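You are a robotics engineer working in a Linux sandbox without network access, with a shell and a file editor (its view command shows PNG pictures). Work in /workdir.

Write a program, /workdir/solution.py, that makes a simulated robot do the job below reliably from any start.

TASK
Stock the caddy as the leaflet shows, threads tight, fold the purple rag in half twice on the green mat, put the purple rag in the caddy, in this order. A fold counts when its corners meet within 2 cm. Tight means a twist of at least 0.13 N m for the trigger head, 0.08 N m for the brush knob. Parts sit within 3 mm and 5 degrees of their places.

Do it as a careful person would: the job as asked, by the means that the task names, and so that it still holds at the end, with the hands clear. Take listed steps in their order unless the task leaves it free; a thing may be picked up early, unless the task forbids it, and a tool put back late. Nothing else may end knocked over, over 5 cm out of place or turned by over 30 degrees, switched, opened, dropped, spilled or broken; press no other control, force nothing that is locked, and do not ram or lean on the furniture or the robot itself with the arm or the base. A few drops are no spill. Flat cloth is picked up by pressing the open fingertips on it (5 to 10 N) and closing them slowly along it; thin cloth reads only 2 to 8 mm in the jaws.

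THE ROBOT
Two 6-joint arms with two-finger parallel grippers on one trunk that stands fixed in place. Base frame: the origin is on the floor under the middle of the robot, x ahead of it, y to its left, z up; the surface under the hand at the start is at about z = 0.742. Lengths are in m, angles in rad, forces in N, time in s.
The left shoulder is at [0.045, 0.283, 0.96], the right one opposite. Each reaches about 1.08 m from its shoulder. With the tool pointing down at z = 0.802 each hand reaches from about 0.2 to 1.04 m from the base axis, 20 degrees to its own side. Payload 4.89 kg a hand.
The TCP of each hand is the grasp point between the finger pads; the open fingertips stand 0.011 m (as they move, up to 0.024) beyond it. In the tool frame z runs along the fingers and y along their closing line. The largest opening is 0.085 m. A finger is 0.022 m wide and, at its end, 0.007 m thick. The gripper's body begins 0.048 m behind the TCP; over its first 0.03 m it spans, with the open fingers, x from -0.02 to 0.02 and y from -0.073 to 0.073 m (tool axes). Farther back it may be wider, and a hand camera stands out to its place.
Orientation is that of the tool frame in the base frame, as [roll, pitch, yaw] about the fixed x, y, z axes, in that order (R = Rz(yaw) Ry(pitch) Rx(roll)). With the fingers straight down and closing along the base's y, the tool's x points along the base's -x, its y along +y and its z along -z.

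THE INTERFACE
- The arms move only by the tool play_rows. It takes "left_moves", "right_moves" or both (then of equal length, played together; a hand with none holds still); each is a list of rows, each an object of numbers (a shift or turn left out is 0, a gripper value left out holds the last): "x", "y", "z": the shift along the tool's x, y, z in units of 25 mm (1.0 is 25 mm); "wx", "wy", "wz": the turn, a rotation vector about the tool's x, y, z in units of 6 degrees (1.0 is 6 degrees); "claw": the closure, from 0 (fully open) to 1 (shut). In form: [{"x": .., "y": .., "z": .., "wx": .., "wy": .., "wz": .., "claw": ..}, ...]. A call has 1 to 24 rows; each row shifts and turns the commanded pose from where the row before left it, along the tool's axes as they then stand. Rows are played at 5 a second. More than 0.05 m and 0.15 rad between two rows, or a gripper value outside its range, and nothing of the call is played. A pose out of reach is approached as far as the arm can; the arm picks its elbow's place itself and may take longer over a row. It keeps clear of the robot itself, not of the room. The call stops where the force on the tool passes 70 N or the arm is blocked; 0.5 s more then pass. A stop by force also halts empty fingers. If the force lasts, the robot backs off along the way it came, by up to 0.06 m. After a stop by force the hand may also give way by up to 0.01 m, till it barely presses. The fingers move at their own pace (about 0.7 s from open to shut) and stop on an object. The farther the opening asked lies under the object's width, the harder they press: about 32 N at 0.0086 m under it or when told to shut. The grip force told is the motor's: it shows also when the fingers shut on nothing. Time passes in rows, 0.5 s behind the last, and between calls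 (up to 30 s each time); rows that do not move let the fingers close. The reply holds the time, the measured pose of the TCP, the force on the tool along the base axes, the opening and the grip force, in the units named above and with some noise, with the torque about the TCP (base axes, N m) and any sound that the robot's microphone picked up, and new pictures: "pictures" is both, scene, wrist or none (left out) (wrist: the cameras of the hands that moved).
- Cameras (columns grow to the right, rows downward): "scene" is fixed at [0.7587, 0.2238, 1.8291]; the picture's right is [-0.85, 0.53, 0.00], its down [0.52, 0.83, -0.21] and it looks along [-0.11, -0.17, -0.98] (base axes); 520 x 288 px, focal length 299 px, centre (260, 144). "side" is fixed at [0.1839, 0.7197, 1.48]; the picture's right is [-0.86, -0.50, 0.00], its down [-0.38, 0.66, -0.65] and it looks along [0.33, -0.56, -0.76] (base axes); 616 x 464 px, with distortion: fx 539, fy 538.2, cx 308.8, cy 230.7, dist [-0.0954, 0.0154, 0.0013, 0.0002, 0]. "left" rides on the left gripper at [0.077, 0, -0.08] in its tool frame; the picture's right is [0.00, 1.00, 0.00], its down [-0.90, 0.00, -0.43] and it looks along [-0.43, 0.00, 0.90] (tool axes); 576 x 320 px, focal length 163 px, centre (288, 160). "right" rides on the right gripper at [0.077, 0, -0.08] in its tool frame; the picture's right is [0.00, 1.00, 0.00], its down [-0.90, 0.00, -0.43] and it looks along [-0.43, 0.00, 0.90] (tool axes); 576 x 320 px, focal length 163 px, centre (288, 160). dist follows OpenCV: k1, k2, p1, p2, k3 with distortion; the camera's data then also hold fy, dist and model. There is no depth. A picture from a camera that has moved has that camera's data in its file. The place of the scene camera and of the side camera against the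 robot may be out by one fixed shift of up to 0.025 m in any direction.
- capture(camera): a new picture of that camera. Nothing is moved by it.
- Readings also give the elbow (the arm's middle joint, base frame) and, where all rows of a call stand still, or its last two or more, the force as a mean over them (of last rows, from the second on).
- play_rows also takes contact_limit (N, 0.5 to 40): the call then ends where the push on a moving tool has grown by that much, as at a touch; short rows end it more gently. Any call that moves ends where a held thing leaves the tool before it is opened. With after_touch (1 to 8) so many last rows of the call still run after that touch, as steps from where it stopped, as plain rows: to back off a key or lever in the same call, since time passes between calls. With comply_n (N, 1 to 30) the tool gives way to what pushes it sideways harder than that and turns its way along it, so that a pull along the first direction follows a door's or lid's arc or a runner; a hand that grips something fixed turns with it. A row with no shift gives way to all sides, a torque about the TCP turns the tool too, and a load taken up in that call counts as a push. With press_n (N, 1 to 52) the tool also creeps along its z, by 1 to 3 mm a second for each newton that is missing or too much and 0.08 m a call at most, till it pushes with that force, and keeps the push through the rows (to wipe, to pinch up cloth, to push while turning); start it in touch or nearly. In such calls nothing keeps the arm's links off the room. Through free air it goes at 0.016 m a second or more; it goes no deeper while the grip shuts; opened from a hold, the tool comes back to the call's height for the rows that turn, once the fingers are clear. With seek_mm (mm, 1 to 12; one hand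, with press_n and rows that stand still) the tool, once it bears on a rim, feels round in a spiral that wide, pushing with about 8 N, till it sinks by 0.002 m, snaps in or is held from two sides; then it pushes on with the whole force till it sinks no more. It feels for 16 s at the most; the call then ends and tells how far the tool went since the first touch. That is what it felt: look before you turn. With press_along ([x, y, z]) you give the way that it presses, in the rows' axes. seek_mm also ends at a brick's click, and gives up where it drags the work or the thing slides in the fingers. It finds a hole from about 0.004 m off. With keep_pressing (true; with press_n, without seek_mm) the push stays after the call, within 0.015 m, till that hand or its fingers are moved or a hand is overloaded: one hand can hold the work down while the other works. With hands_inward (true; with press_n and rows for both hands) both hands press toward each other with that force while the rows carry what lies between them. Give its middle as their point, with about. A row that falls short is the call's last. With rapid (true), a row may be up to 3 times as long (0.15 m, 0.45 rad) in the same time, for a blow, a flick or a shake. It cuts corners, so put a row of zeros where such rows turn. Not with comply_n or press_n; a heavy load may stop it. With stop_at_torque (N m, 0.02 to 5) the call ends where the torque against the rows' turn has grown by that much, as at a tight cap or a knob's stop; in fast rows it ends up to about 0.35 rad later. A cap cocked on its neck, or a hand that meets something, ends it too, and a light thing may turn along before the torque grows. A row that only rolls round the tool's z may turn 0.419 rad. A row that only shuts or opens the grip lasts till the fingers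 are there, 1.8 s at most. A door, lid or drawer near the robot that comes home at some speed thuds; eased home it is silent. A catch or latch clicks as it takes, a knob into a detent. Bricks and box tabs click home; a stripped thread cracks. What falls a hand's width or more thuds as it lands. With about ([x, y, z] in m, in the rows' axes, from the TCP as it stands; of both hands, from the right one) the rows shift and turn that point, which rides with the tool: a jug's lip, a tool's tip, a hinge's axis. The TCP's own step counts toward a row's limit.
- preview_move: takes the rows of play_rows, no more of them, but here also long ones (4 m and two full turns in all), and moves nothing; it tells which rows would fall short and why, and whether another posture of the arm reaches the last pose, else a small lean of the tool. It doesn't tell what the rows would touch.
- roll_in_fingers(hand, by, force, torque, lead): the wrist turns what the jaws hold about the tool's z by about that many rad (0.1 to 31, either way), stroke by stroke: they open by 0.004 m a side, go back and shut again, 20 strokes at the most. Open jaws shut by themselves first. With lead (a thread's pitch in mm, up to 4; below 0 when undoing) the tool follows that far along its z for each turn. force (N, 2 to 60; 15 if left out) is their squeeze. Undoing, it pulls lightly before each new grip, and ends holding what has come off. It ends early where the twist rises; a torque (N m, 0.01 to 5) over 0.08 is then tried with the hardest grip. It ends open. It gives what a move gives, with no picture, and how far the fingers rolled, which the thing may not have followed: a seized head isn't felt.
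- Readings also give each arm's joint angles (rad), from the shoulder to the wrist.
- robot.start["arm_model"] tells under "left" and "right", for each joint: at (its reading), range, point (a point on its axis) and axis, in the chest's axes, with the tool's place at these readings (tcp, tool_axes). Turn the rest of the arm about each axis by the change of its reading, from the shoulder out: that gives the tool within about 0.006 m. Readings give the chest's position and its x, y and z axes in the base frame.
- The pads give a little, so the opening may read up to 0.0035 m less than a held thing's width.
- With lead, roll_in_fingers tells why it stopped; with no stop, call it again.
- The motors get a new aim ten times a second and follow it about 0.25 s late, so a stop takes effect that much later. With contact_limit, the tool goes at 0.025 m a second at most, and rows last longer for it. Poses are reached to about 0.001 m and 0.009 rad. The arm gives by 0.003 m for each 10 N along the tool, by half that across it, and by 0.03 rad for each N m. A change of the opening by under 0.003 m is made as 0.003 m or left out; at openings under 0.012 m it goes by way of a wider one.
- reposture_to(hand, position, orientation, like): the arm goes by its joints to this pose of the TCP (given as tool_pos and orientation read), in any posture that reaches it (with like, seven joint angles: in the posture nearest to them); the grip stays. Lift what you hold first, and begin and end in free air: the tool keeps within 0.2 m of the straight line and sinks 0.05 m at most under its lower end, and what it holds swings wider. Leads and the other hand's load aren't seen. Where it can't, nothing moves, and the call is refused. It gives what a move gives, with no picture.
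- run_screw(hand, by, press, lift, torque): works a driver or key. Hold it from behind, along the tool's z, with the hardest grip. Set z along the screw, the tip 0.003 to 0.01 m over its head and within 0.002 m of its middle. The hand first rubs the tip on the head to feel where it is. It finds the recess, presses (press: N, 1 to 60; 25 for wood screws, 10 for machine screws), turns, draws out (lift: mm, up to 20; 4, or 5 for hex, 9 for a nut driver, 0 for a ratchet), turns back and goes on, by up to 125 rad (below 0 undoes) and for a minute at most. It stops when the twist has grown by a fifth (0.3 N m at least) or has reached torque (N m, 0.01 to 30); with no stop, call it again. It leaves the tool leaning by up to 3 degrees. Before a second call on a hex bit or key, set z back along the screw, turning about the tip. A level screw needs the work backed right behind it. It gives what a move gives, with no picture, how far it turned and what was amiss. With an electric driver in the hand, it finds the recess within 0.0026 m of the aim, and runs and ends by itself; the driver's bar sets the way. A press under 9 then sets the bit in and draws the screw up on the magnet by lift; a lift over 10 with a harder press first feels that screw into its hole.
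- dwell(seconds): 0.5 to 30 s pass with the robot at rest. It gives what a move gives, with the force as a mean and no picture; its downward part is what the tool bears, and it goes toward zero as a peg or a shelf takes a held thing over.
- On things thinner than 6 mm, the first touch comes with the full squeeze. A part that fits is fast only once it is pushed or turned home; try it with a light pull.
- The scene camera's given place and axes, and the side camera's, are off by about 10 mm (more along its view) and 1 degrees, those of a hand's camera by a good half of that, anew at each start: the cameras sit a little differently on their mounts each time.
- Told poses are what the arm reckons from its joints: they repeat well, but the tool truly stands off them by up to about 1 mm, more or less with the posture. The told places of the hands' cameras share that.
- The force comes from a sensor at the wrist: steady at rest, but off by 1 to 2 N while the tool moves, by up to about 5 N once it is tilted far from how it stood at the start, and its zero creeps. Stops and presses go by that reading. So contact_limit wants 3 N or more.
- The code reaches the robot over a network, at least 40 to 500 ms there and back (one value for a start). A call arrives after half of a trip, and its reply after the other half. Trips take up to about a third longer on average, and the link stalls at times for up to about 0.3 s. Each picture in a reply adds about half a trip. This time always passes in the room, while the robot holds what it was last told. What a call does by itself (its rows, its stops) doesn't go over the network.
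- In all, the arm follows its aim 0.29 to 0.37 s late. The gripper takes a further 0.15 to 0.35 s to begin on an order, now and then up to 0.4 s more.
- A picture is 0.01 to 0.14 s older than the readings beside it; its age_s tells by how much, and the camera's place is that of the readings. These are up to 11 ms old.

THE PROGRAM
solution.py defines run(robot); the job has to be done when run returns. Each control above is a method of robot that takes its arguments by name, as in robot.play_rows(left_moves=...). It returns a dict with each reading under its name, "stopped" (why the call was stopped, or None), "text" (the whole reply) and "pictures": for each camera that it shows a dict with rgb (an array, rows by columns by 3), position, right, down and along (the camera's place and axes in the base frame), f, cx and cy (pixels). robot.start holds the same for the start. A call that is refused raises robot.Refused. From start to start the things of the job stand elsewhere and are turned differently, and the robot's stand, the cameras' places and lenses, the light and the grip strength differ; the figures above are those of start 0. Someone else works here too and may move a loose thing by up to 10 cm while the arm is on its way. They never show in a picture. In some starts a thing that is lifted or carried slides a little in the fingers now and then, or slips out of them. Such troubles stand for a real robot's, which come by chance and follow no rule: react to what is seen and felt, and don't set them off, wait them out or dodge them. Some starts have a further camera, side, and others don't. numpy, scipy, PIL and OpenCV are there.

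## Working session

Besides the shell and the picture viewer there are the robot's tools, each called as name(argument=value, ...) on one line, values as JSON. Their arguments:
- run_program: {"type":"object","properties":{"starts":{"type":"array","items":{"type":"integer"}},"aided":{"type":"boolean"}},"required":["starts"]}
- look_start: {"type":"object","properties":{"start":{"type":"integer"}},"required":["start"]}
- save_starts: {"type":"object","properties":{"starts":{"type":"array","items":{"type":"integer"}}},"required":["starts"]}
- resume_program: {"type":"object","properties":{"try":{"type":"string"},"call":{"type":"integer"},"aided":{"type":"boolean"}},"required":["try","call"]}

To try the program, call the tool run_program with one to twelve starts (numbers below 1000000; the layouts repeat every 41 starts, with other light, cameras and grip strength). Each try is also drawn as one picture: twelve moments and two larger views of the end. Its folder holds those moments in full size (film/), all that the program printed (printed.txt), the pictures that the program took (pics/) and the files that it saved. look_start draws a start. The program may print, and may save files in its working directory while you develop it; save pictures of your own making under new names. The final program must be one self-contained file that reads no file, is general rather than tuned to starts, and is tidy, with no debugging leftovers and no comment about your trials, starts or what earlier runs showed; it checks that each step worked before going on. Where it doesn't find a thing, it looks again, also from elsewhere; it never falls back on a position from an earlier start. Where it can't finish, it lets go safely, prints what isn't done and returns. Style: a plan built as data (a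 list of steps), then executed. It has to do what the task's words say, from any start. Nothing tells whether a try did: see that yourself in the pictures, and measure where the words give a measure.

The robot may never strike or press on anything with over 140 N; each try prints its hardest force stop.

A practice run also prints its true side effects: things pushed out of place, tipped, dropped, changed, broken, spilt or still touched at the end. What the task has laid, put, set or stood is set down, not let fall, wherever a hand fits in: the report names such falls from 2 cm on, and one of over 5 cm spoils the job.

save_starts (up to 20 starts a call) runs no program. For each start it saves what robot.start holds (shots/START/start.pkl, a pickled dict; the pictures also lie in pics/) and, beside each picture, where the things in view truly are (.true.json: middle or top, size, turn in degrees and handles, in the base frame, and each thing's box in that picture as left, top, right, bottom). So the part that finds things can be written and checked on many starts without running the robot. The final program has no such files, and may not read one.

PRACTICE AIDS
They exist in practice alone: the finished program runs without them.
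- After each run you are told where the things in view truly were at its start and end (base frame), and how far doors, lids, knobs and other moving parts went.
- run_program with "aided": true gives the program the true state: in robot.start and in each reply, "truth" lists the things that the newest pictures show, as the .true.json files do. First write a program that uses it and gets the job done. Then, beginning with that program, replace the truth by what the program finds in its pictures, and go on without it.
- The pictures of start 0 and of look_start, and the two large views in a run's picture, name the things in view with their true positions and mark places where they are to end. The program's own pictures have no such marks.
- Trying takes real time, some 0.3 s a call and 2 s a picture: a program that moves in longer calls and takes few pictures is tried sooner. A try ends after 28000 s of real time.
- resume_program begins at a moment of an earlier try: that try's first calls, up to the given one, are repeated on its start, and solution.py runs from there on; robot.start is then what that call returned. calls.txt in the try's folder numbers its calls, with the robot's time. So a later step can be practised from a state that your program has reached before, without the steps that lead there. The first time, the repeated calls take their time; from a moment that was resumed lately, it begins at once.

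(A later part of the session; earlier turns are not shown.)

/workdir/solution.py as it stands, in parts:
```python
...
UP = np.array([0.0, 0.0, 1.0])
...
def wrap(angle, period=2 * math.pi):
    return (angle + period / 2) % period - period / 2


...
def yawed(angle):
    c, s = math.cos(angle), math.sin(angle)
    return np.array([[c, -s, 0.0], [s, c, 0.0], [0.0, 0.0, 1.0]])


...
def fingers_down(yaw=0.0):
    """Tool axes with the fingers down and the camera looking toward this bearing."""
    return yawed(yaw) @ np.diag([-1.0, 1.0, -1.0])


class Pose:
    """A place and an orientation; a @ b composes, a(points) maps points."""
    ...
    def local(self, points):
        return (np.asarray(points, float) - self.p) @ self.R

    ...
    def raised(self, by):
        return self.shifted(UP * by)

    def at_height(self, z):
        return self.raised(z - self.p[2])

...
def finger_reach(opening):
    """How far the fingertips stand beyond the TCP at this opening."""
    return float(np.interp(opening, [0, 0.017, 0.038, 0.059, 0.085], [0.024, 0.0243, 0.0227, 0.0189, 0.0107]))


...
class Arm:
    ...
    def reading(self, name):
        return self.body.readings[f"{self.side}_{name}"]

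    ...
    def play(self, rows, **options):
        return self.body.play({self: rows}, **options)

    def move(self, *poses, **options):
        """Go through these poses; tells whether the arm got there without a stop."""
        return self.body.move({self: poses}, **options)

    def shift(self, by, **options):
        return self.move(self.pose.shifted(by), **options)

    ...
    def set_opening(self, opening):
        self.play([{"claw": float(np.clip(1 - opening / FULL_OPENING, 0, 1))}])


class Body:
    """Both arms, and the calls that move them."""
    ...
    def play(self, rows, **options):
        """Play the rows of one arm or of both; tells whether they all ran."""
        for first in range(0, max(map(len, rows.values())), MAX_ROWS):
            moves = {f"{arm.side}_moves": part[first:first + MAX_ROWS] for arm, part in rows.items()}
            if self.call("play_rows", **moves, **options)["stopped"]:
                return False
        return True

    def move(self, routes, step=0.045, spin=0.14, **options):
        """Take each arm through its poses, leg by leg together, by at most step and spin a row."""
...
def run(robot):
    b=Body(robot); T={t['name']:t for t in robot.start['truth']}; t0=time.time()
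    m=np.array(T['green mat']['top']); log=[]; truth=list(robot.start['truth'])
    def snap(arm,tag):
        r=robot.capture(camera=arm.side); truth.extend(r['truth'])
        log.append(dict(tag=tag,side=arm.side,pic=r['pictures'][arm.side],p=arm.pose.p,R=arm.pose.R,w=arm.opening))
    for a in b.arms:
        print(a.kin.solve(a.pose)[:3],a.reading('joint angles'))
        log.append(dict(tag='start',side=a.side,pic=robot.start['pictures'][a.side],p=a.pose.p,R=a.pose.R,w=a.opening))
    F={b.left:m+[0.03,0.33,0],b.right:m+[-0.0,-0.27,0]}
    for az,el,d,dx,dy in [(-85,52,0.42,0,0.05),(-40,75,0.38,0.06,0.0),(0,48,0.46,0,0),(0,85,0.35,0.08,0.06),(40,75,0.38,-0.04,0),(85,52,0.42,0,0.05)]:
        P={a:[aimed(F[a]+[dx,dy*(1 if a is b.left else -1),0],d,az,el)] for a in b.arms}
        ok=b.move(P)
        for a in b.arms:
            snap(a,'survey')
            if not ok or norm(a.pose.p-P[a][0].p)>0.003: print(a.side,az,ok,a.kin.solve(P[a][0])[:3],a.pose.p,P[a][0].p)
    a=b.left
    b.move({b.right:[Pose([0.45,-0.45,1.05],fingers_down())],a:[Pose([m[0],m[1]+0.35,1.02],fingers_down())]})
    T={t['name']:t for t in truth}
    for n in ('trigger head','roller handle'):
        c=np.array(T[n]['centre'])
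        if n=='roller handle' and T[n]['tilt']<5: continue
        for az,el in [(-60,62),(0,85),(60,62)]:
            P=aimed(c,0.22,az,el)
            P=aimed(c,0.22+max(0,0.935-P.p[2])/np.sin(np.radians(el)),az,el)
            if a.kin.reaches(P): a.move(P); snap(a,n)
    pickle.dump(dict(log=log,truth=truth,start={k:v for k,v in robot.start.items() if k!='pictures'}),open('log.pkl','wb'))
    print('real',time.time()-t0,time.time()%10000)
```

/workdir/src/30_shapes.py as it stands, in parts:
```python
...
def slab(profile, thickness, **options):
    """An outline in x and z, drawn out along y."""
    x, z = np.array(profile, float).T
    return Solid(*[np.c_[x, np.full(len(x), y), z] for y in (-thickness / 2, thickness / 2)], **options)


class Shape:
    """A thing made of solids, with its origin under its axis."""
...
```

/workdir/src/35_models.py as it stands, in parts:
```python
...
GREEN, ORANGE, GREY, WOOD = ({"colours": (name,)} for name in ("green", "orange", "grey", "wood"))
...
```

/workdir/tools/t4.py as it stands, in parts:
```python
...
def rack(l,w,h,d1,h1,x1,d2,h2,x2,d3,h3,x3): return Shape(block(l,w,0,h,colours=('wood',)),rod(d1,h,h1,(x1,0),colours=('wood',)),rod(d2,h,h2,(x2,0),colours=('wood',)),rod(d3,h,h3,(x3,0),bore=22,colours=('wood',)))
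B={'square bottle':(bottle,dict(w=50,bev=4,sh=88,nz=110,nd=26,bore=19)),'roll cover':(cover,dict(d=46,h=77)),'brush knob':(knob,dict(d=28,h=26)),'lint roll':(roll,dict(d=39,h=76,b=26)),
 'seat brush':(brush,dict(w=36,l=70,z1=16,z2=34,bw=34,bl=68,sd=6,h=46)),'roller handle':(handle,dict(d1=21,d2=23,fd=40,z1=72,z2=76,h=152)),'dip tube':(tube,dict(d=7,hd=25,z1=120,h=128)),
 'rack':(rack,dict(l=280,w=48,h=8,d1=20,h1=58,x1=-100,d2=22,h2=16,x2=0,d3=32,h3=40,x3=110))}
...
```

View /workdir/view/a.png

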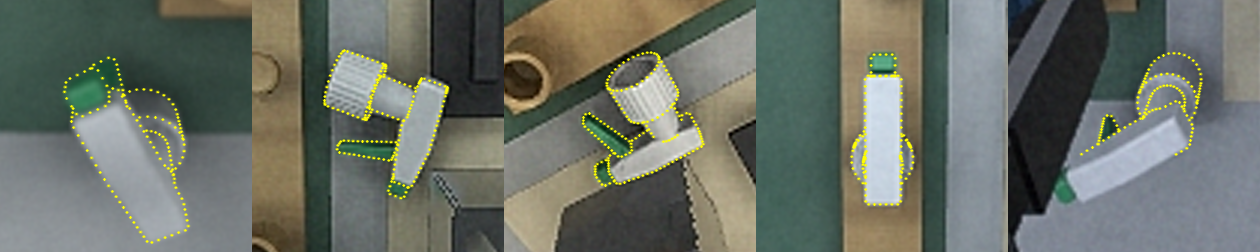

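```bash
cd /workdir; python3 - <<'E'
s=open('src/35_models.py').read().rstrip('\n')+'''
TRIGGER = Shape(
    rod(33.8, 0, 25, **GREY), rod(20.1, 25, 47.5, **GREY),
    slab([(15.3, 47), (-12, 46), (-45.3, 51), (-45.3, 62.8), (-20, 65.5), (15.3, 63)], 16.8, creases=False, **GREY),
    slab([(-45.3, 51), (-55, 51), (-55, 61.3), (-45.3, 61.3)], 11.2, creases=False, **GREEN),
    slab([(-34.5, 47), (-26, 47), (-37.8, 13.3), (-41.4, 14.3)], 10.2, creases=False, **GREEN))


'''
open('src/35_models.py','w').write(s)
E
cat > dev/aid.py <<'E'
import pickle,time
np.set_printoptions(precision=4,suppress=True,linewidth=200)
class X:
    def __init__(s,robot):
        s.robot=robot; s.b=Body(robot); s.T={}; s.note(robot.start); s.t0=time.time(); s.log=[]
    def note(s,r):
        for t in r.get('truth',[]): s.T[t['name']+('_top' if 'top' in t else '')]=t
    def snap(s,a,tag=''):
        r=s.robot.capture(camera=a.side); s.note(r)
        s.log.append(dict(tag=tag,side=a.side,pic=r['pictures'][a.side],p=a.pose.p,R=a.pose.R,w=a.opening))
    def save(s): pickle.dump(dict(log=s.log,truth=list(s.T.values())),open('log.pkl','wb'))
    def pose(s,n):
        t=s.T[n]; return Pose([*t['centre'][:2],t['foot_top_z'][0]],yawed(math.radians(t['yaw'])))
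    def pr(s,a,tag):
        r=s.b.readings; ex=[l for l in r['text'].split('\n') if not l.startswith(('left','right','chest','clock','stopped'))]
        print(tag,a.pose.p,'yaw%.0f'%np.degrees(wrap(a.pose.yaw-np.pi)),'F',a.force,'Mz',a.reading('moment')[2],'w',a.opening,a.reading('grip_force'),(r['stopped'] or '')[:14],'t',r['clock'],*ex)
    def show(s,n):
        t=s.T[n]; c=s.pose('caddy'); print('   ',n,c.local(t['centre'])*1000,t['foot_top_z'],'yaw',t['yaw']-s.T['caddy']['yaw'],'tilt',t['tilt'],'| caddy',s.T['caddy']['centre'],s.T['caddy']['yaw'])
    def over(s,a,P,z=1.0): a.move(a.pose.at_height(max(z,a.pose.p[2])),P.at_height(z))
    def down(s,a,dist,lim=6):
        n=math.ceil(dist/0.004); return a.play([{'z':dist/n/0.025}]*n,contact_limit=lim)
    def pick(s,a,n,tipz,w,yaw,off=(0,0,0),sq=None):
        P=s.pose(n); G=Pose(P(off)+UP*(tipz+finger_reach(w)),fingers_down(yaw))
        a.set_opening(min(0.085,w+0.022)); s.over(a,G); a.move(G.raised(0.05)); s.snap(a,'pre '+n); a.move(G)
        a.set_opening(0 if sq is None else w-sq); s.pr(a,'grip '+n)
        a.move(G.at_height(1.0)); s.snap(a,'held '+n); s.pr(a,' lifted')
        return tipz+finger_reach(w)
E
cat > dev/e5.py <<'E'
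def run(robot):
    x=X(robot); b=x.b; L,R=b.arms
    try:
        L.move(Pose([0.4,0.55,1.05],fingers_down()))
        C=x.pose('caddy'); cy=C.yaw
        def near(y,want,per): return want+wrap(y-want,per)
        def put(a,n,h,xy,z0,z1,yaw,lim=6):
            G=Pose(x.pose('caddy')([*xy,z0])+UP*h,fingers_down(yaw))
            x.over(a,G,max(1.0,G.p[2]+0.04)); a.move(G.raised(0.012)); x.snap(a,'over '+n); x.pr(a,' over'); x.show(n)
            x.down(a,0.012+z0-z1+0.008,lim); x.pr(a,' down; base z %.4f'%(a.pose.p[2]-h-0.742))
        def leave(a,n,w):
            a.set_opening(w+0.016); a.shift(UP*0.08); x.snap(a,'left '+n); x.show(n)
        n='square bottle'; h=x.pick(R,n,0.068,0.05,near(x.pose(n).yaw,0,np.pi/2))
        put(R,n,h,(-0.066,0.1012),0.0425,0.005,near(cy,0.5,np.pi/2)); leave(R,n,0.05)
        R.move(R.pose.at_height(1.05),Pose([0.45,-0.4,1.05],fingers_down()))
        n='dip tube'; h=x.pick(L,n,0.1215,0.025,0)
        put(L,n,h,(-0.066,0.1012),0.133,0.013,0); leave(L,n,0.025)
        n='trigger head'; P=x.pose(n); h=x.pick(L,n,0.047,0.017,near(P.yaw,0,np.pi),off=(0.0195,0,0))
        put(L,n,h,(-0.066,0.1012),0.141,0.115,2.2)
        for i in range(10):
            ok=L.play([{'wz':1.25}]*4,press_n=5,stop_at_torque=0.17); x.pr(L,' turn; base z %.4f'%(L.pose.p[2]-h-0.742))
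            if not ok: break
        x.snap(L,'turned'); x.show(n)
    finally: x.save()
E
cat src/00* src/10* src/20* dev/aid.py dev/e5.py > solution.py
```

```text
(no output)
```

run_program(starts=[13], aided=true)

```text
start 13: the program crashed; ended at 0 s after 0 calls; force stops 0; side effects: none; picture: runs/008_start13/film.png
truly, at the start (base frame, m): square bottle middle [0.653, -0.154, 0.806], turned 74.0 degrees; dip tube middle [0.45, 0.45, 0.814], turned -90.0 degrees; seat brush middle [0.542, -0.276, 0.765], turned 25.0 degrees; roller handle middle [0.637, 0.2, 0.818], turned -11.0 degrees; lint roll middle [0.405, -0.098, 0.78], turned -6.0 degrees; roll cover middle [0.679, -0.339, 0.78], turned -125.0 degrees; trigger head middle [0.648, 0.312, 0.775], turned -67.0 degrees; brush knob middle [0.615, -0.275, 0.755], turned 101.0 degrees; purple rag middle [0.599, -0.018, 0.761], its own corners [[0.571, -0.012, 0.744], [0.536, -0.099, 0.78], [0.565, -0.125, 0.744], [0.714, 0.009, 0.744]], 37% lying open; green mat top [0.55, 0.04, 0.742], turned 90.0 degrees; caddy top [0.477, 0.291, 0.747], turned 6.0 degrees; caddy middle [0.481, 0.249, 0.766], turned -174.0 degrees; chair kit leaflet middle [0.9, 0.171, 0.873], turned -97.0 degrees
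truly, at the end (base frame, m): square bottle middle [0.653, -0.154, 0.806], turned 74.0 degrees; dip tube middle [0.45, 0.45, 0.814], turned -90.0 degrees; seat brush middle [0.542, -0.276, 0.765], turned 25.0 degrees; roller handle middle [0.637, 0.2, 0.818], turned -11.0 degrees; lint roll middle [0.405, -0.098, 0.78], turned -6.0 degrees; roll cover middle [0.679, -0.339, 0.78], turned -125.0 degrees; trigger head middle [0.648, 0.312, 0.775], turned -67.0 degrees; brush knob middle [0.615, -0.275, 0.755], turned 101.0 degrees; purple rag middle [0.599, -0.018, 0.761], its own corners [[0.571, -0.012, 0.744], [0.536, -0.099, 0.78], [0.565, -0.125, 0.744], [0.714, 0.009, 0.744]], 37% lying open; green mat top [0.55, 0.04, 0.742], turned 90.0 degrees; caddy top [0.477, 0.291, 0.747], turned 6.0 degrees; caddy middle [0.481, 0.249, 0.766], turned -174.0 degrees; chair kit leaflet middle [0.9, 0.171, 0.873], turned -97.0 degrees
Traceback (most recent call last):
  File "solution.py", line 305, in run
    x=X(robot); b=x.b; L,R=b.arms
  File "solution.py", line 281, in __init__
    s.robot=robot; s.b=Body(robot); s.T={}; s.note(robot.start); s.t0=time.time(); s.log=[]
                       ~~~~^^^^^^^
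  File "solution.py", line 245, in __init__
    self.left, self.right = self.arms = [Arm(self, side) for side in SIDES]
                                         ~~~^^^^^^^^^^^^
  File "solution.py", line 183, in __init__
    self.mount, self.cast = Pose(), (MAT_TINT, 4.5)
                                     ^^^^^^^^
NameError: name 'MAT_TINT' is not defined
```

```bash
cd /workdir; cat src/[0-4]* dev/aid.py dev/e5.py > solution.py
```

```text
(no output)
```

run_program(starts=[13], aided=true)

```text
start 13: the program ran to its end; ended at 95 s after 57 calls; force stops 0; side effects: ck tube is still touched; picture: runs/009_start13/film.png
truly, at the start (base frame, m): square bottle middle [0.653, -0.154, 0.806], turned 74.0 degrees; dip tube middle [0.45, 0.45, 0.814], turned -90.0 degrees; seat brush middle [0.542, -0.276, 0.765], turned 25.0 degrees; roller handle middle [0.637, 0.2, 0.818], turned -11.0 degrees; lint roll middle [0.405, -0.098, 0.78], turned -6.0 degrees; roll cover middle [0.679, -0.339, 0.78], turned -125.0 degrees; trigger head middle [0.648, 0.312, 0.775], turned -67.0 degrees; brush knob middle [0.615, -0.275, 0.755], turned 101.0 degrees; purple rag middle [0.599, -0.018, 0.761], its own corners [[0.571, -0.012, 0.744], [0.536, -0.099, 0.78], [0.565, -0.125, 0.744], [0.714, 0.009, 0.744]], 37% lying open; green mat top [0.55, 0.04, 0.742], turned 90.0 degrees; caddy top [0.477, 0.291, 0.747], turned 6.0 degrees; caddy middle [0.481, 0.249, 0.766], turned -174.0 degrees; chair kit leaflet middle [0.9, 0.171, 0.873], turned -97.0 degrees
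truly, at the end (base frame, m): square bottle middle [0.557, 0.155, 0.811], turned 94.0 degrees; dip tube middle [0.557, 0.155, 0.819], turned 33.0 degrees; seat brush middle [0.542, -0.276, 0.765], turned 25.0 degrees; roller handle middle [0.637, 0.2, 0.818], turned -11.0 degrees; lint roll middle [0.405, -0.098, 0.78], turned -6.0 degrees; roll cover middle [0.679, -0.339, 0.78], turned -125.0 degrees; trigger head middle [0.668, 0.222, 0.775], turned -24.0 degrees; brush knob middle [0.615, -0.275, 0.755], turned 101.0 degrees; purple rag middle [0.599, -0.018, 0.761], its own corners [[0.571, -0.012, 0.744], [0.536, -0.099, 0.78], [0.565, -0.125, 0.744], [0.714, 0.009, 0.744]], 37% lying open; green mat top [0.55, 0.04, 0.742], turned 90.0 degrees; caddy top [0.477, 0.291, 0.747], turned 6.0 degrees; caddy middle [0.481, 0.249, 0.766], turned -174.0 degrees; red lead middle [0.469, -0.494, 0.743]; red plug middle [0.584, -0.471, 0.747], turned 90.0 degrees; chair kit leaflet middle [0.9, 0.171, 0.873], turned -97.0 degrees; red plug middle [0.584, -0.517, 0.747], turned 90.0 degrees
    square bottle [-66.7525 101.5337 117.    ] [0.795, 0.924] yaw 269.0 tilt 0 | caddy [0.481, 0.249, 0.766] -174.0
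 down; base z 0.0063 [0.5573 0.1556 0.8368] yaw6 F [ 0.4 -0.4  1.6] Mz 0.01 w 0.0466 36.4 stopped in row t 21.3
    square bottle [-66.7525 101.5337  69.    ] [0.747, 0.875] yaw 270.0 tilt 0 | caddy [0.481, 0.249, 0.766] -174.0
grip dip tube [0.4502 0.4502 0.8954] yaw-0 F [-0.2 -0.2  1.2] Mz 0.0 w 0.0233 36.7  t 36.5
 lifted [0.4495 0.4496 1.    ] yaw-0 F [-0.6 -0.2  0.3] Mz -0.02 w 0.0233 37.0  t 38.0
 over [0.5581 0.1558 1.0325] yaw-0 F [0.2 0.2 0. ] Mz 0.01 w 0.0233 37.0  t 42.2
    dip tube [-66.857  100.5392 209.    ] [0.887, 1.015] yaw 84.0 tilt 0 | caddy [0.481, 0.249, 0.766] -174.0
 down; base z 0.0126 [0.5582 0.1558 0.8998] yaw-0 F [-0.3 -0.5  0.3] Mz 0.0 w 0.0233 36.9 stopped in row t 51.1
    dip tube [-66.857  100.5392  77.    ] [0.755, 0.883] yaw 84.0 tilt 0 | caddy [0.481, 0.249, 0.766] -174.0
grip trigger head [0.6552 0.294  0.8134] yaw-67 F [-0.4 -0.7 -0.2] Mz 0.0 w 0.0 30.4  t 63.9
 lifted [0.655  0.2938 0.9996] yaw-67 F [-0.8 -0.4  0.4] Mz -0.02 w 0.0 29.7  t 65.8
 over [0.5576 0.1551 0.9664] yaw126 F [-0.4  0.1  0.6] Mz 0.01 w 0.0 29.7  t 74.1
    trigger head [-183.1533   46.3989   33.    ] [0.738, 0.812] yaw 150.0 tilt 174 | caddy [0.481, 0.249, 0.766] -174.0
 down; base z 0.1074 [0.5576 0.1554 0.9207] yaw126 F [-0.3 -0.6  0. ] Mz -0.01 w 0.0 30.0  t 77.7
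 turn; base z 0.1005 [0.5576 0.1549 0.9138] yaw96 F [ 0.3 -0.2  0.4] Mz 0.01 w 0.0 30.1  t 79.3
 turn; base z 0.0933 [0.5578 0.1552 0.9066] yaw66 F [-0.4 -0.2  0.2] Mz 0.02 w 0.0 29.3  t 81.0
 turn; base z 0.0923 [0.5577 0.155  0.9056] yaw36 F [-1.  -0.3  5.7] Mz 0.03 w 0.0 27.2  t 82.8
 turn; base z 0.0922 [0.5575 0.1555 0.9055] yaw6 F [-1.1 -0.5  7.2] Mz 0.0 w 0.0 27.0  t 84.4
 turn; base z 0.0918 [0.5574 0.1554 0.9051] yaw-24 F [-1.6 -0.3  7.2] Mz 0.03 w 0.0 26.7  t 86.1
 turn; base z 0.0919 [0.5573 0.1554 0.9052] yaw-54 F [-1.   0.1  6.1] Mz 0.02 w 0.0 26.6  t 87.8
 turn; base z 0.0920 [0.5575 0.1555 0.9053] yaw-84 F [-1.   0.1  6.4] Mz 0.03 w 0.0 27.2  t 89.4
 turn; base z 0.0922 [0.5577 0.1553 0.9055] yaw-114 F [-0.3  0.1  4.9] Mz 0.02 w 0.0 27.3  t 91.1
 turn; base z 0.0920 [0.5579 0.1553 0.9053] yaw-144 F [-0.5 -0.1  6.9] Mz 0.02 w 0.0 27.1  t 92.7
 turn; base z 0.0921 [0.5576 0.1555 0.9054] yaw-174 F [-0.1 -1.   5.1] Mz 0.01 w 0.0 27.0  t 94.4
    trigger head [-183.1533   46.3989   33.    ] [0.738, 0.812] yaw 150.0 tilt 174 | caddy [0.481, 0.249, 0.766] -174.0
```

```bash
cd /workdir && ls && wc -l src/* dev/* tools/* && cat src/00_head.py src/10_geometry.py src/20_arm.py
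```

```text
dev
pics
runs
shots
solution.py
src
start0
tools
view
   25 src/00_head.py
   93 src/10_geometry.py
  158 src/20_arm.py
  105 src/30_shapes.py
   30 src/35_models.py
  239 src/40_vision.py
   27 dev/aid.py
   32 dev/base0.py
   19 dev/e1.py
   24 dev/e2.py
   35 dev/e3.py
   34 dev/e4.py
   24 dev/e5.py
   39 tools/ba.py
   24 tools/dims.py
   11 tools/geo.py
   43 tools/load.py
   20 tools/mont.py
   13 tools/summ.py
   11 tools/t1.py
    9 tools/t2.py
   18 tools/t3.py
   31 tools/t4.py
   15 tools/t5.py
   22 tools/t6.py
   16 tools/table.py
 1117 total
"""Stock the chair-kit caddy as its leaflet shows, then fold the rag and put it in.

The hand cameras do the seeing: they calibrate themselves on the mat and the caddy,
and every part is found by fitting its shape to the edges in several pictures.
Each grasp is planned against what was seen, and each step is checked afterwards.
"""
import itertools
import math
from dataclasses import dataclass, field

import cv2
import numpy as np
from scipy import ndimage
from scipy.spatial import ConvexHull
from scipy.spatial.transform import Rotation

SIDES = ("left", "right")
UP = np.array([0.0, 0.0, 1.0])
MM = 0.001


class Trouble(Exception):
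    """A step went wrong in a way that a new attempt may put right."""


# ---------------------------------------------------------------- geometry

def unit(v):
    v = np.asarray(v, float)
    return v / np.maximum(np.linalg.norm(v, axis=-1, keepdims=True), 1e-12)


def norm(v):
    return float(np.linalg.norm(v))


def wrap(angle, period=2 * math.pi):
    return (angle + period / 2) % period - period / 2


def turn(vector):
    """The rotation matrix of a rotation vector."""
    return cv2.Rodrigues(np.asarray(vector, float))[0]


def turn_vector(matrix):
    return Rotation.from_matrix(matrix).as_rotvec()


def yawed(angle):
    c, s = math.cos(angle), math.sin(angle)
    return np.array([[c, -s, 0.0], [s, c, 0.0], [0.0, 0.0, 1.0]])


def swing(a, b):
    """The least rotation that takes direction a to direction b."""
    axis = np.cross(a, b)
    return turn(unit(axis) * math.atan2(norm(axis), np.dot(a, b)))


def heading(angle):
    return np.array([math.cos(angle), math.sin(angle), 0.0])


def bearing(v):
    return math.atan2(v[1], v[0])


def fingers_down(yaw=0.0):
    """Tool axes with the fingers down and the camera looking toward this bearing."""
    return yawed(yaw) @ np.diag([-1.0, 1.0, -1.0])


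class Pose:
    """A place and an orientation; a @ b composes, a(points) maps points."""

    def __init__(self, p=(0, 0, 0), R=None):
        self.p = np.array(p, float)
        self.R = np.eye(3) if R is None else np.array(R, float)

    def __matmul__(self, other):
        return Pose(self(other.p), self.R @ other.R)

    def __call__(self, points):
        return np.asarray(points, float) @ self.R.T + self.p

    def local(self, points):
        return (np.asarray(points, float) - self.p) @ self.R

    def inverse(self):
        return Pose(-self.R.T @ self.p, self.R.T)

    def shifted(self, by):
        return Pose(self.p + by, self.R)

    def raised(self, by):
        return self.shifted(UP * by)

    def at_height(self, z):
        return self.raised(z - self.p[2])

    def turned(self, R, about):
        """This pose after a rotation (base axes) about a point."""
        return Pose(about + R @ (self.p - about), R @ self.R)

    @property
    def axis(self):
        return self.R[:, 2]

    @property
    def yaw(self):
        return bearing(self.R[:, 0])

    @property
    def tilt(self):
        return math.acos(np.clip(self.R[2, 2], -1, 1))


# ---------------------------------------------------------------- arms

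FULL_OPENING = 0.085
ROW_SHIFT, ROW_TURN = 0.025, math.radians(6)
MAX_ROWS = 24
WRIST_RANGE = 2.9
MIRROR = np.diag([1.0, -1.0, 1.0])


def finger_reach(opening):
    """How far the fingertips stand beyond the TCP at this opening."""
    return float(np.interp(opening, [0, 0.017, 0.038, 0.059, 0.085], [0.024, 0.0243, 0.0227, 0.0189, 0.0107]))


class Kinematics:
    """The elbow-up posture of one arm, with lengths taken from the robot's own model."""

    def __init__(self, start, side):
        model = start["arm_model"][side]
        self.flip = np.eye(3) if side == "left" else MIRROR
        point = (np.array(model["point"]) + start["chest position"]) @ self.flip
        tcp = (np.array(model["tcp"]) + start["chest position"]) @ self.flip
        across = np.array(model["axis"][1]) @ self.flip
        along_wrist = np.array(model["axis"][5]) @ self.flip

        def in_plane(v):
            return norm(v - across * (v @ across))

        centre = point[5] + along_wrist * ((point[6] - point[5]) @ along_wrist)
        self.base = point[0]
        self.upper, self.fore = in_plane(point[3] - point[1]), in_plane(point[4] - point[3])
        self.link, self.hand = in_plane(centre - point[4]), norm(tcp - centre)
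        self.offset = abs((centre - self.base) @ across)

    def solve(self, pose):
        """(reach to spare, wrist roll, wrist bend, points along the arm) for a TCP pose."""
        z, x = self.flip @ pose.R[:, 2], self.flip @ pose.R[:, 0]
        centre = self.flip @ pose.p - self.hand * z
        v = centre - self.base
        pan = -bearing(v) - math.asin(min(1.0, self.offset / math.hypot(v[0], v[1])))
        across, out = np.array([math.sin(pan), math.cos(pan), 0.0]), heading(-pan)
        link = unit(np.cross(z, across))
        wrist = v - self.link * link
        r, h = wrist @ out, wrist[2]
        span = math.hypot(r, h)
        cosine = (self.upper ** 2 + span ** 2 - self.fore ** 2) / (2 * self.upper * span)
        rise = math.atan2(h, r) + math.acos(np.clip(cosine, -1, 1))
        elbow = self.base + self.upper * (math.cos(rise) * out + math.sin(rise) * UP)
        roll = math.atan2(np.cross(-link, x) @ -z, -link @ x)
        points = np.array([elbow, self.base + r * out + h * UP, self.base + wrist, centre]) @ self.flip
        spare = min(self.upper + self.fore - span, span - 0.2)
        return spare, roll, math.asin(np.clip(z @ across, -1, 1)), points

    def reaches(self, pose, spare=0.006):
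        left, roll, bend, _ = self.solve(pose)
        return left > spare and abs(roll) < WRIST_RANGE and abs(bend) < 1.2


class Arm:
    """One arm: its latest readings, and rows that take its tool from pose to pose."""

    def __init__(self, body, side):
        self.body, self.side = body, side
        self.kin = Kinematics(body.robot.start, side)
        self.mount, self.cast = Pose(), (MAT_TINT, 4.5)

    def reading(self, name):
        return self.body.readings[f"{self.side}_{name}"]

    @property
    def pose(self):
        return Pose(self.reading("tool_pos"), Rotation.from_euler("xyz", self.reading("orientation")).as_matrix())

    @property
    def opening(self):
        return self.reading("width")

    @property
    def force(self):
        return np.array(self.reading("contact_force"))

    def between(self, a, b):
        """Poses from a to b as a function of 0..1, rolling the way the wrist's range allows."""
        lean = swing(a.axis, b.axis)
        lean_vector, twist = turn_vector(lean), turn_vector((lean @ a.R).T @ b.R)[2]

        def path(t, roll):
            return Pose(a.p + t * (b.p - a.p), turn(lean_vector * t) @ a.R @ yawed(roll * t))

        rolls = np.unwrap([self.kin.solve(path(t, twist))[1] for t in np.linspace(0, 1, 5)])
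        if abs(rolls[-1]) > math.pi:
            twist -= math.copysign(2 * math.pi, twist)
        return (lambda t: path(t, twist)), math.hypot(norm(lean_vector), twist)

    def rows(self, poses, start=None):
        """The rows that step through these poses."""
        rows, last = [], start or self.pose
        for pose in poses:
            step = last.inverse() @ pose
            values = [*(step.p / ROW_SHIFT), *(turn_vector(step.R) / ROW_TURN)]
            rows.append(dict(zip(("x", "y", "z", "wx", "wy", "wz"), map(float, values))))
            last = pose
        return rows

    def play(self, rows, **options):
        return self.body.play({self: rows}, **options)

    def move(self, *poses, **options):
        """Go through these poses; tells whether the arm got there without a stop."""
        return self.body.move({self: poses}, **options)

    def shift(self, by, **options):
        return self.move(self.pose.shifted(by), **options)

    def rest(self, rows=2, **options):
        return self.play([{"x": 0.0}] * rows, **options)

    def set_opening(self, opening):
        self.play([{"claw": float(np.clip(1 - opening / FULL_OPENING, 0, 1))}])


class Body:
    """Both arms, and the calls that move them."""

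    def __init__(self, robot):
        self.robot, self.readings = robot, dict(robot.start)
        self.left, self.right = self.arms = [Arm(self, side) for side in SIDES]

    def other(self, arm):
        return self.right if arm is self.left else self.left

    def call(self, name, **arguments):
        reply = getattr(self.robot, name)(**arguments)
        self.readings.update(reply)
        return reply

    def play(self, rows, **options):
        """Play the rows of one arm or of both; tells whether they all ran."""
        for first in range(0, max(map(len, rows.values())), MAX_ROWS):
            moves = {f"{arm.side}_moves": part[first:first + MAX_ROWS] for arm, part in rows.items()}
            if self.call("play_rows", **moves, **options)["stopped"]:
                return False
        return True

    def move(self, routes, step=0.045, spin=0.14, **options):
        """Take each arm through its poses, leg by leg together, by at most step and spin a row."""
        poses = {arm: [arm.pose] for arm in routes}
        for leg in range(max(map(len, routes.values()))):
            paths, count = {}, 1
            for arm, route in routes.items():
                a, b = poses[arm][-1], route[min(leg, len(route) - 1)]
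                paths[arm], angle = arm.between(a, b)
                count = max(count, math.ceil(norm(b.p - a.p) / step), math.ceil(angle / spin))
            for arm, path in paths.items():
                poses[arm] += [path((i + 1) / count) for i in range(count)]
        return self.play({arm: arm.rows(way[1:]) for arm, way in poses.items()}, **options)
```

```bash
cd /workdir && cat src/30_shapes.py src/35_models.py
```

```text
# ---------------------------------------------------------------- shapes

def ring(radius, z, count=32, centre=(0, 0)):
    angles = np.arange(count) * 2 * math.pi / count
    return np.c_[centre[0] + radius * np.cos(angles), centre[1] + radius * np.sin(angles), np.full(count, z)]


def oblong(width, length, z, centre=(0, 0), bevel=0.0):
    x, y, b = width / 2, length / 2, bevel
    corners = [(x, y), (-x, y), (-x, -y), (x, -y)] if not b else [
        (x, y - b), (x - b, y), (b - x, y), (-x, y - b), (-x, b - y), (b - x, -y), (x - b, -y), (x, b - y)]
    return np.c_[np.array(corners) + centre, np.full(len(corners), z)]


class Solid:
    """A convex piece of a thing, given in mm, with sample points on its edges and its faces.

    A mouth is the outline of an opening in its top face. Colours name what its surface may look like.
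    """

    def __init__(self, *outlines, colours=(), mouth=None, creases=True, spacing=3.0):
        self.vertices = np.vstack(outlines) * MM
        self.colours = colours
        hull = ConvexHull(self.vertices)
        self.planes = np.unique(hull.equations.round(7), axis=0)
        edges = []
        for i, (corners, neighbours) in enumerate(zip(hull.simplices, hull.neighbors)):
            for k, j in enumerate(neighbours):
                a, b = hull.equations[i, :3], hull.equations[j, :3]
                if i < j and a @ b < 0.9999:
                    edges.append((*self.vertices[np.delete(corners, k)], a, b, creases and a @ b < 0.6))
        if mouth is not None:
            edges += [(a * MM, b * MM, UP, UP, True) for a, b in zip(mouth, np.roll(mouth, 1, 0))]
        samples = []
        for start, end, a, b, sharp in edges:
            count = max(1, round(norm(end - start) / (spacing * MM)))
            samples += [(start + (end - start) * (i + 0.5) / count, unit(end - start), a, b, sharp) for i in range(count)]
        self.samples = [np.array(column) for column in zip(*samples)]
        triangles = self.vertices[hull.simplices]
        areas = np.linalg.norm(np.cross(triangles[:, 1] - triangles[:, 0], triangles[:, 2] - triangles[:, 0]), axis=1) / 2
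        random = np.random.default_rng(0)
        picks = random.choice(len(areas), int(np.clip(areas.sum() / (2 * spacing * MM) ** 2, 24, 400)), p=areas / areas.sum())
        self.skin = np.einsum("nk,nkd->nd", random.dirichlet([1, 1, 1], len(picks)), triangles[picks])
        self.skin_normals = hull.equations[picks, :3]

    def depth(self, points):
        """Roughly how far points lie outside (negative: inside)."""
        return (points @ self.planes[:, :3].T + self.planes[:, 3]).max(-1)

    def hides(self, eye, points, slack=0.4 * MM):
        """Whether the piece stands between the eye and these points."""
        at_eye = self.planes[:, :3] @ eye + self.planes[:, 3] + slack
        rate = (points - eye) @ self.planes[:, :3].T
        t = -at_eye / np.where(abs(rate) < 1e-12, 1e-12, rate)
        enter = np.where(rate <= -1e-12, t, 0).max(1)
        leave = np.where(rate > -1e-12, t, 1).min(1)
        return enter < np.minimum(leave, 1)


def rod(diameter, bottom, top, centre=(0, 0), bore=0, **options):
    mouth = ring(bore / 2, top, centre=centre) if bore else None
    return Solid(ring(diameter / 2, bottom, centre=centre), ring(diameter / 2, top, centre=centre), mouth=mouth, **options)


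def block(width, length, bottom, top, centre=(0, 0), wall=0, bevel=0, **options):
    mouth = oblong(width - 2 * wall, length - 2 * wall, top, centre) if wall else None
    return Solid(oblong(width, length, bottom, centre, bevel), oblong(width, length, top, centre, bevel), mouth=mouth, **options)


def slab(profile, thickness, **options):
    """An outline in x and z, drawn out along y."""
    x, z = np.array(profile, float).T
    return Solid(*[np.c_[x, np.full(len(x), y), z] for y in (-thickness / 2, thickness / 2)], **options)


class Shape:
    """A thing made of solids, with its origin under its axis."""

    def __init__(self, *solids):
        self.solids = solids
        self.points, self.along, self.face_a, self.face_b, self.sharp = [
            np.concatenate(column) for column in zip(*[solid.samples for solid in solids])]
        self.vertices = np.vstack([solid.vertices for solid in solids])
        self.skin = np.vstack([solid.skin for solid in solids])
        self.skin_normals = np.vstack([solid.skin_normals for solid in solids])
        self.skin_owner = np.concatenate([np.full(len(solid.skin), i) for i, solid in enumerate(solids)])
        self.height = self.vertices[:, 2].max()
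        self.middle = (self.vertices.min(0) + self.vertices.max(0)) / 2
        self.radius = np.linalg.norm(self.vertices - self.middle, axis=1).max()

    def hides(self, eye, points):
        return np.any([solid.hides(eye, points) for solid in self.solids], axis=0)

    def depth(self, points):
        return np.min([solid.depth(points) for solid in self.solids], axis=0)

    def edges_from(self, eye):
        """The edge samples that show from this place, and which of them lie on an outline."""
        sight = eye - self.points
        a, b = (sight * self.face_a).sum(1) > 0, (sight * self.face_b).sum(1) > 0
        shown = np.flatnonzero((a != b) | (a & b & self.sharp))
        shown = shown[~self.hides(eye, self.points[shown])]
        return shown, (a != b)[shown]


# ---------------------------------------------------------------- the things of the job (sizes in mm)

MAT = Shape(block(400, 900, -2, 0, colours=("mat",), spacing=12))
BLUE = {"colours": ("blue",), "spacing": 4}
CADDY = Shape(
    block(201.5, 207.5, 0, 28, (0, -42), wall=3.6, **BLUE), block(200.5, 85, 0, 5, (0, 103), **BLUE),
    block(57.7, 57.7, 5, 42.5, (-66, 101.2), wall=3.6, **BLUE), block(44, 78, 5, 18, (4.8, 101.2), wall=3.4, **BLUE),
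    rod(30.2, 5, 48, (70, 101.2), bore=22.1, **BLUE))


GREEN, ORANGE, GREY, WOOD = ({"colours": (name,)} for name in ("green", "orange", "grey", "wood"))
BOTTLE = Shape(
    Solid(oblong(49.4, 49.4, 0, bevel=3.8), oblong(49.4, 49.4, 91, bevel=3.8), ring(14, 114, 8), creases=False, **GREEN),
    rod(25.6, 114, 128, bore=18.8, **GREEN))
TUBE = Shape(rod(6.4, 0, 120, **GREY), rod(24.8, 120, 128, **GREY))
BRUSH = Shape(block(34.5, 68.5, 0, 17, colours=("dark", "wood")), block(35.2, 69, 17, 33.2, creases=False, **WOOD),
              rod(5, 33.2, 46, **GREY))
KNOB = Shape(rod(27.7, 0, 25.2, colours=("red",)))
HANDLE = Shape(rod(20.8, 0, 76, **ORANGE), rod(40.3, 76, 80, **ORANGE), rod(23.6, 80, 150.5, **ORANGE))
ROLL = Shape(rod(39.1, 0, 76, bore=26.8, **GREY))
COVER = Shape(rod(46.1, 0, 76.3, colours=("amber", "orange")))
RACK = Shape(block(280, 48, 0, 8, spacing=6, **WOOD), rod(21, 8, 63, (-100, 0), **WOOD), rod(21, 8, 16, **WOOD),
             rod(32, 8, 40, (110, 0), bore=22, **WOOD))
TRIGGER = Shape(
    rod(33.8, 0, 25, **GREY), rod(20.1, 25, 47.5, **GREY),
    slab([(15.3, 47), (-12, 46), (-45.3, 51), (-45.3, 62.8), (-20, 65.5), (15.3, 63)], 16.8, creases=False, **GREY),
    slab([(-45.3, 51), (-55, 51), (-55, 61.3), (-45.3, 61.3)], 11.2, creases=False, **GREEN),
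    slab([(-34.5, 47), (-26, 47), (-37.8, 13.3), (-41.4, 14.3)], 10.2, creases=False, **GREEN))
```

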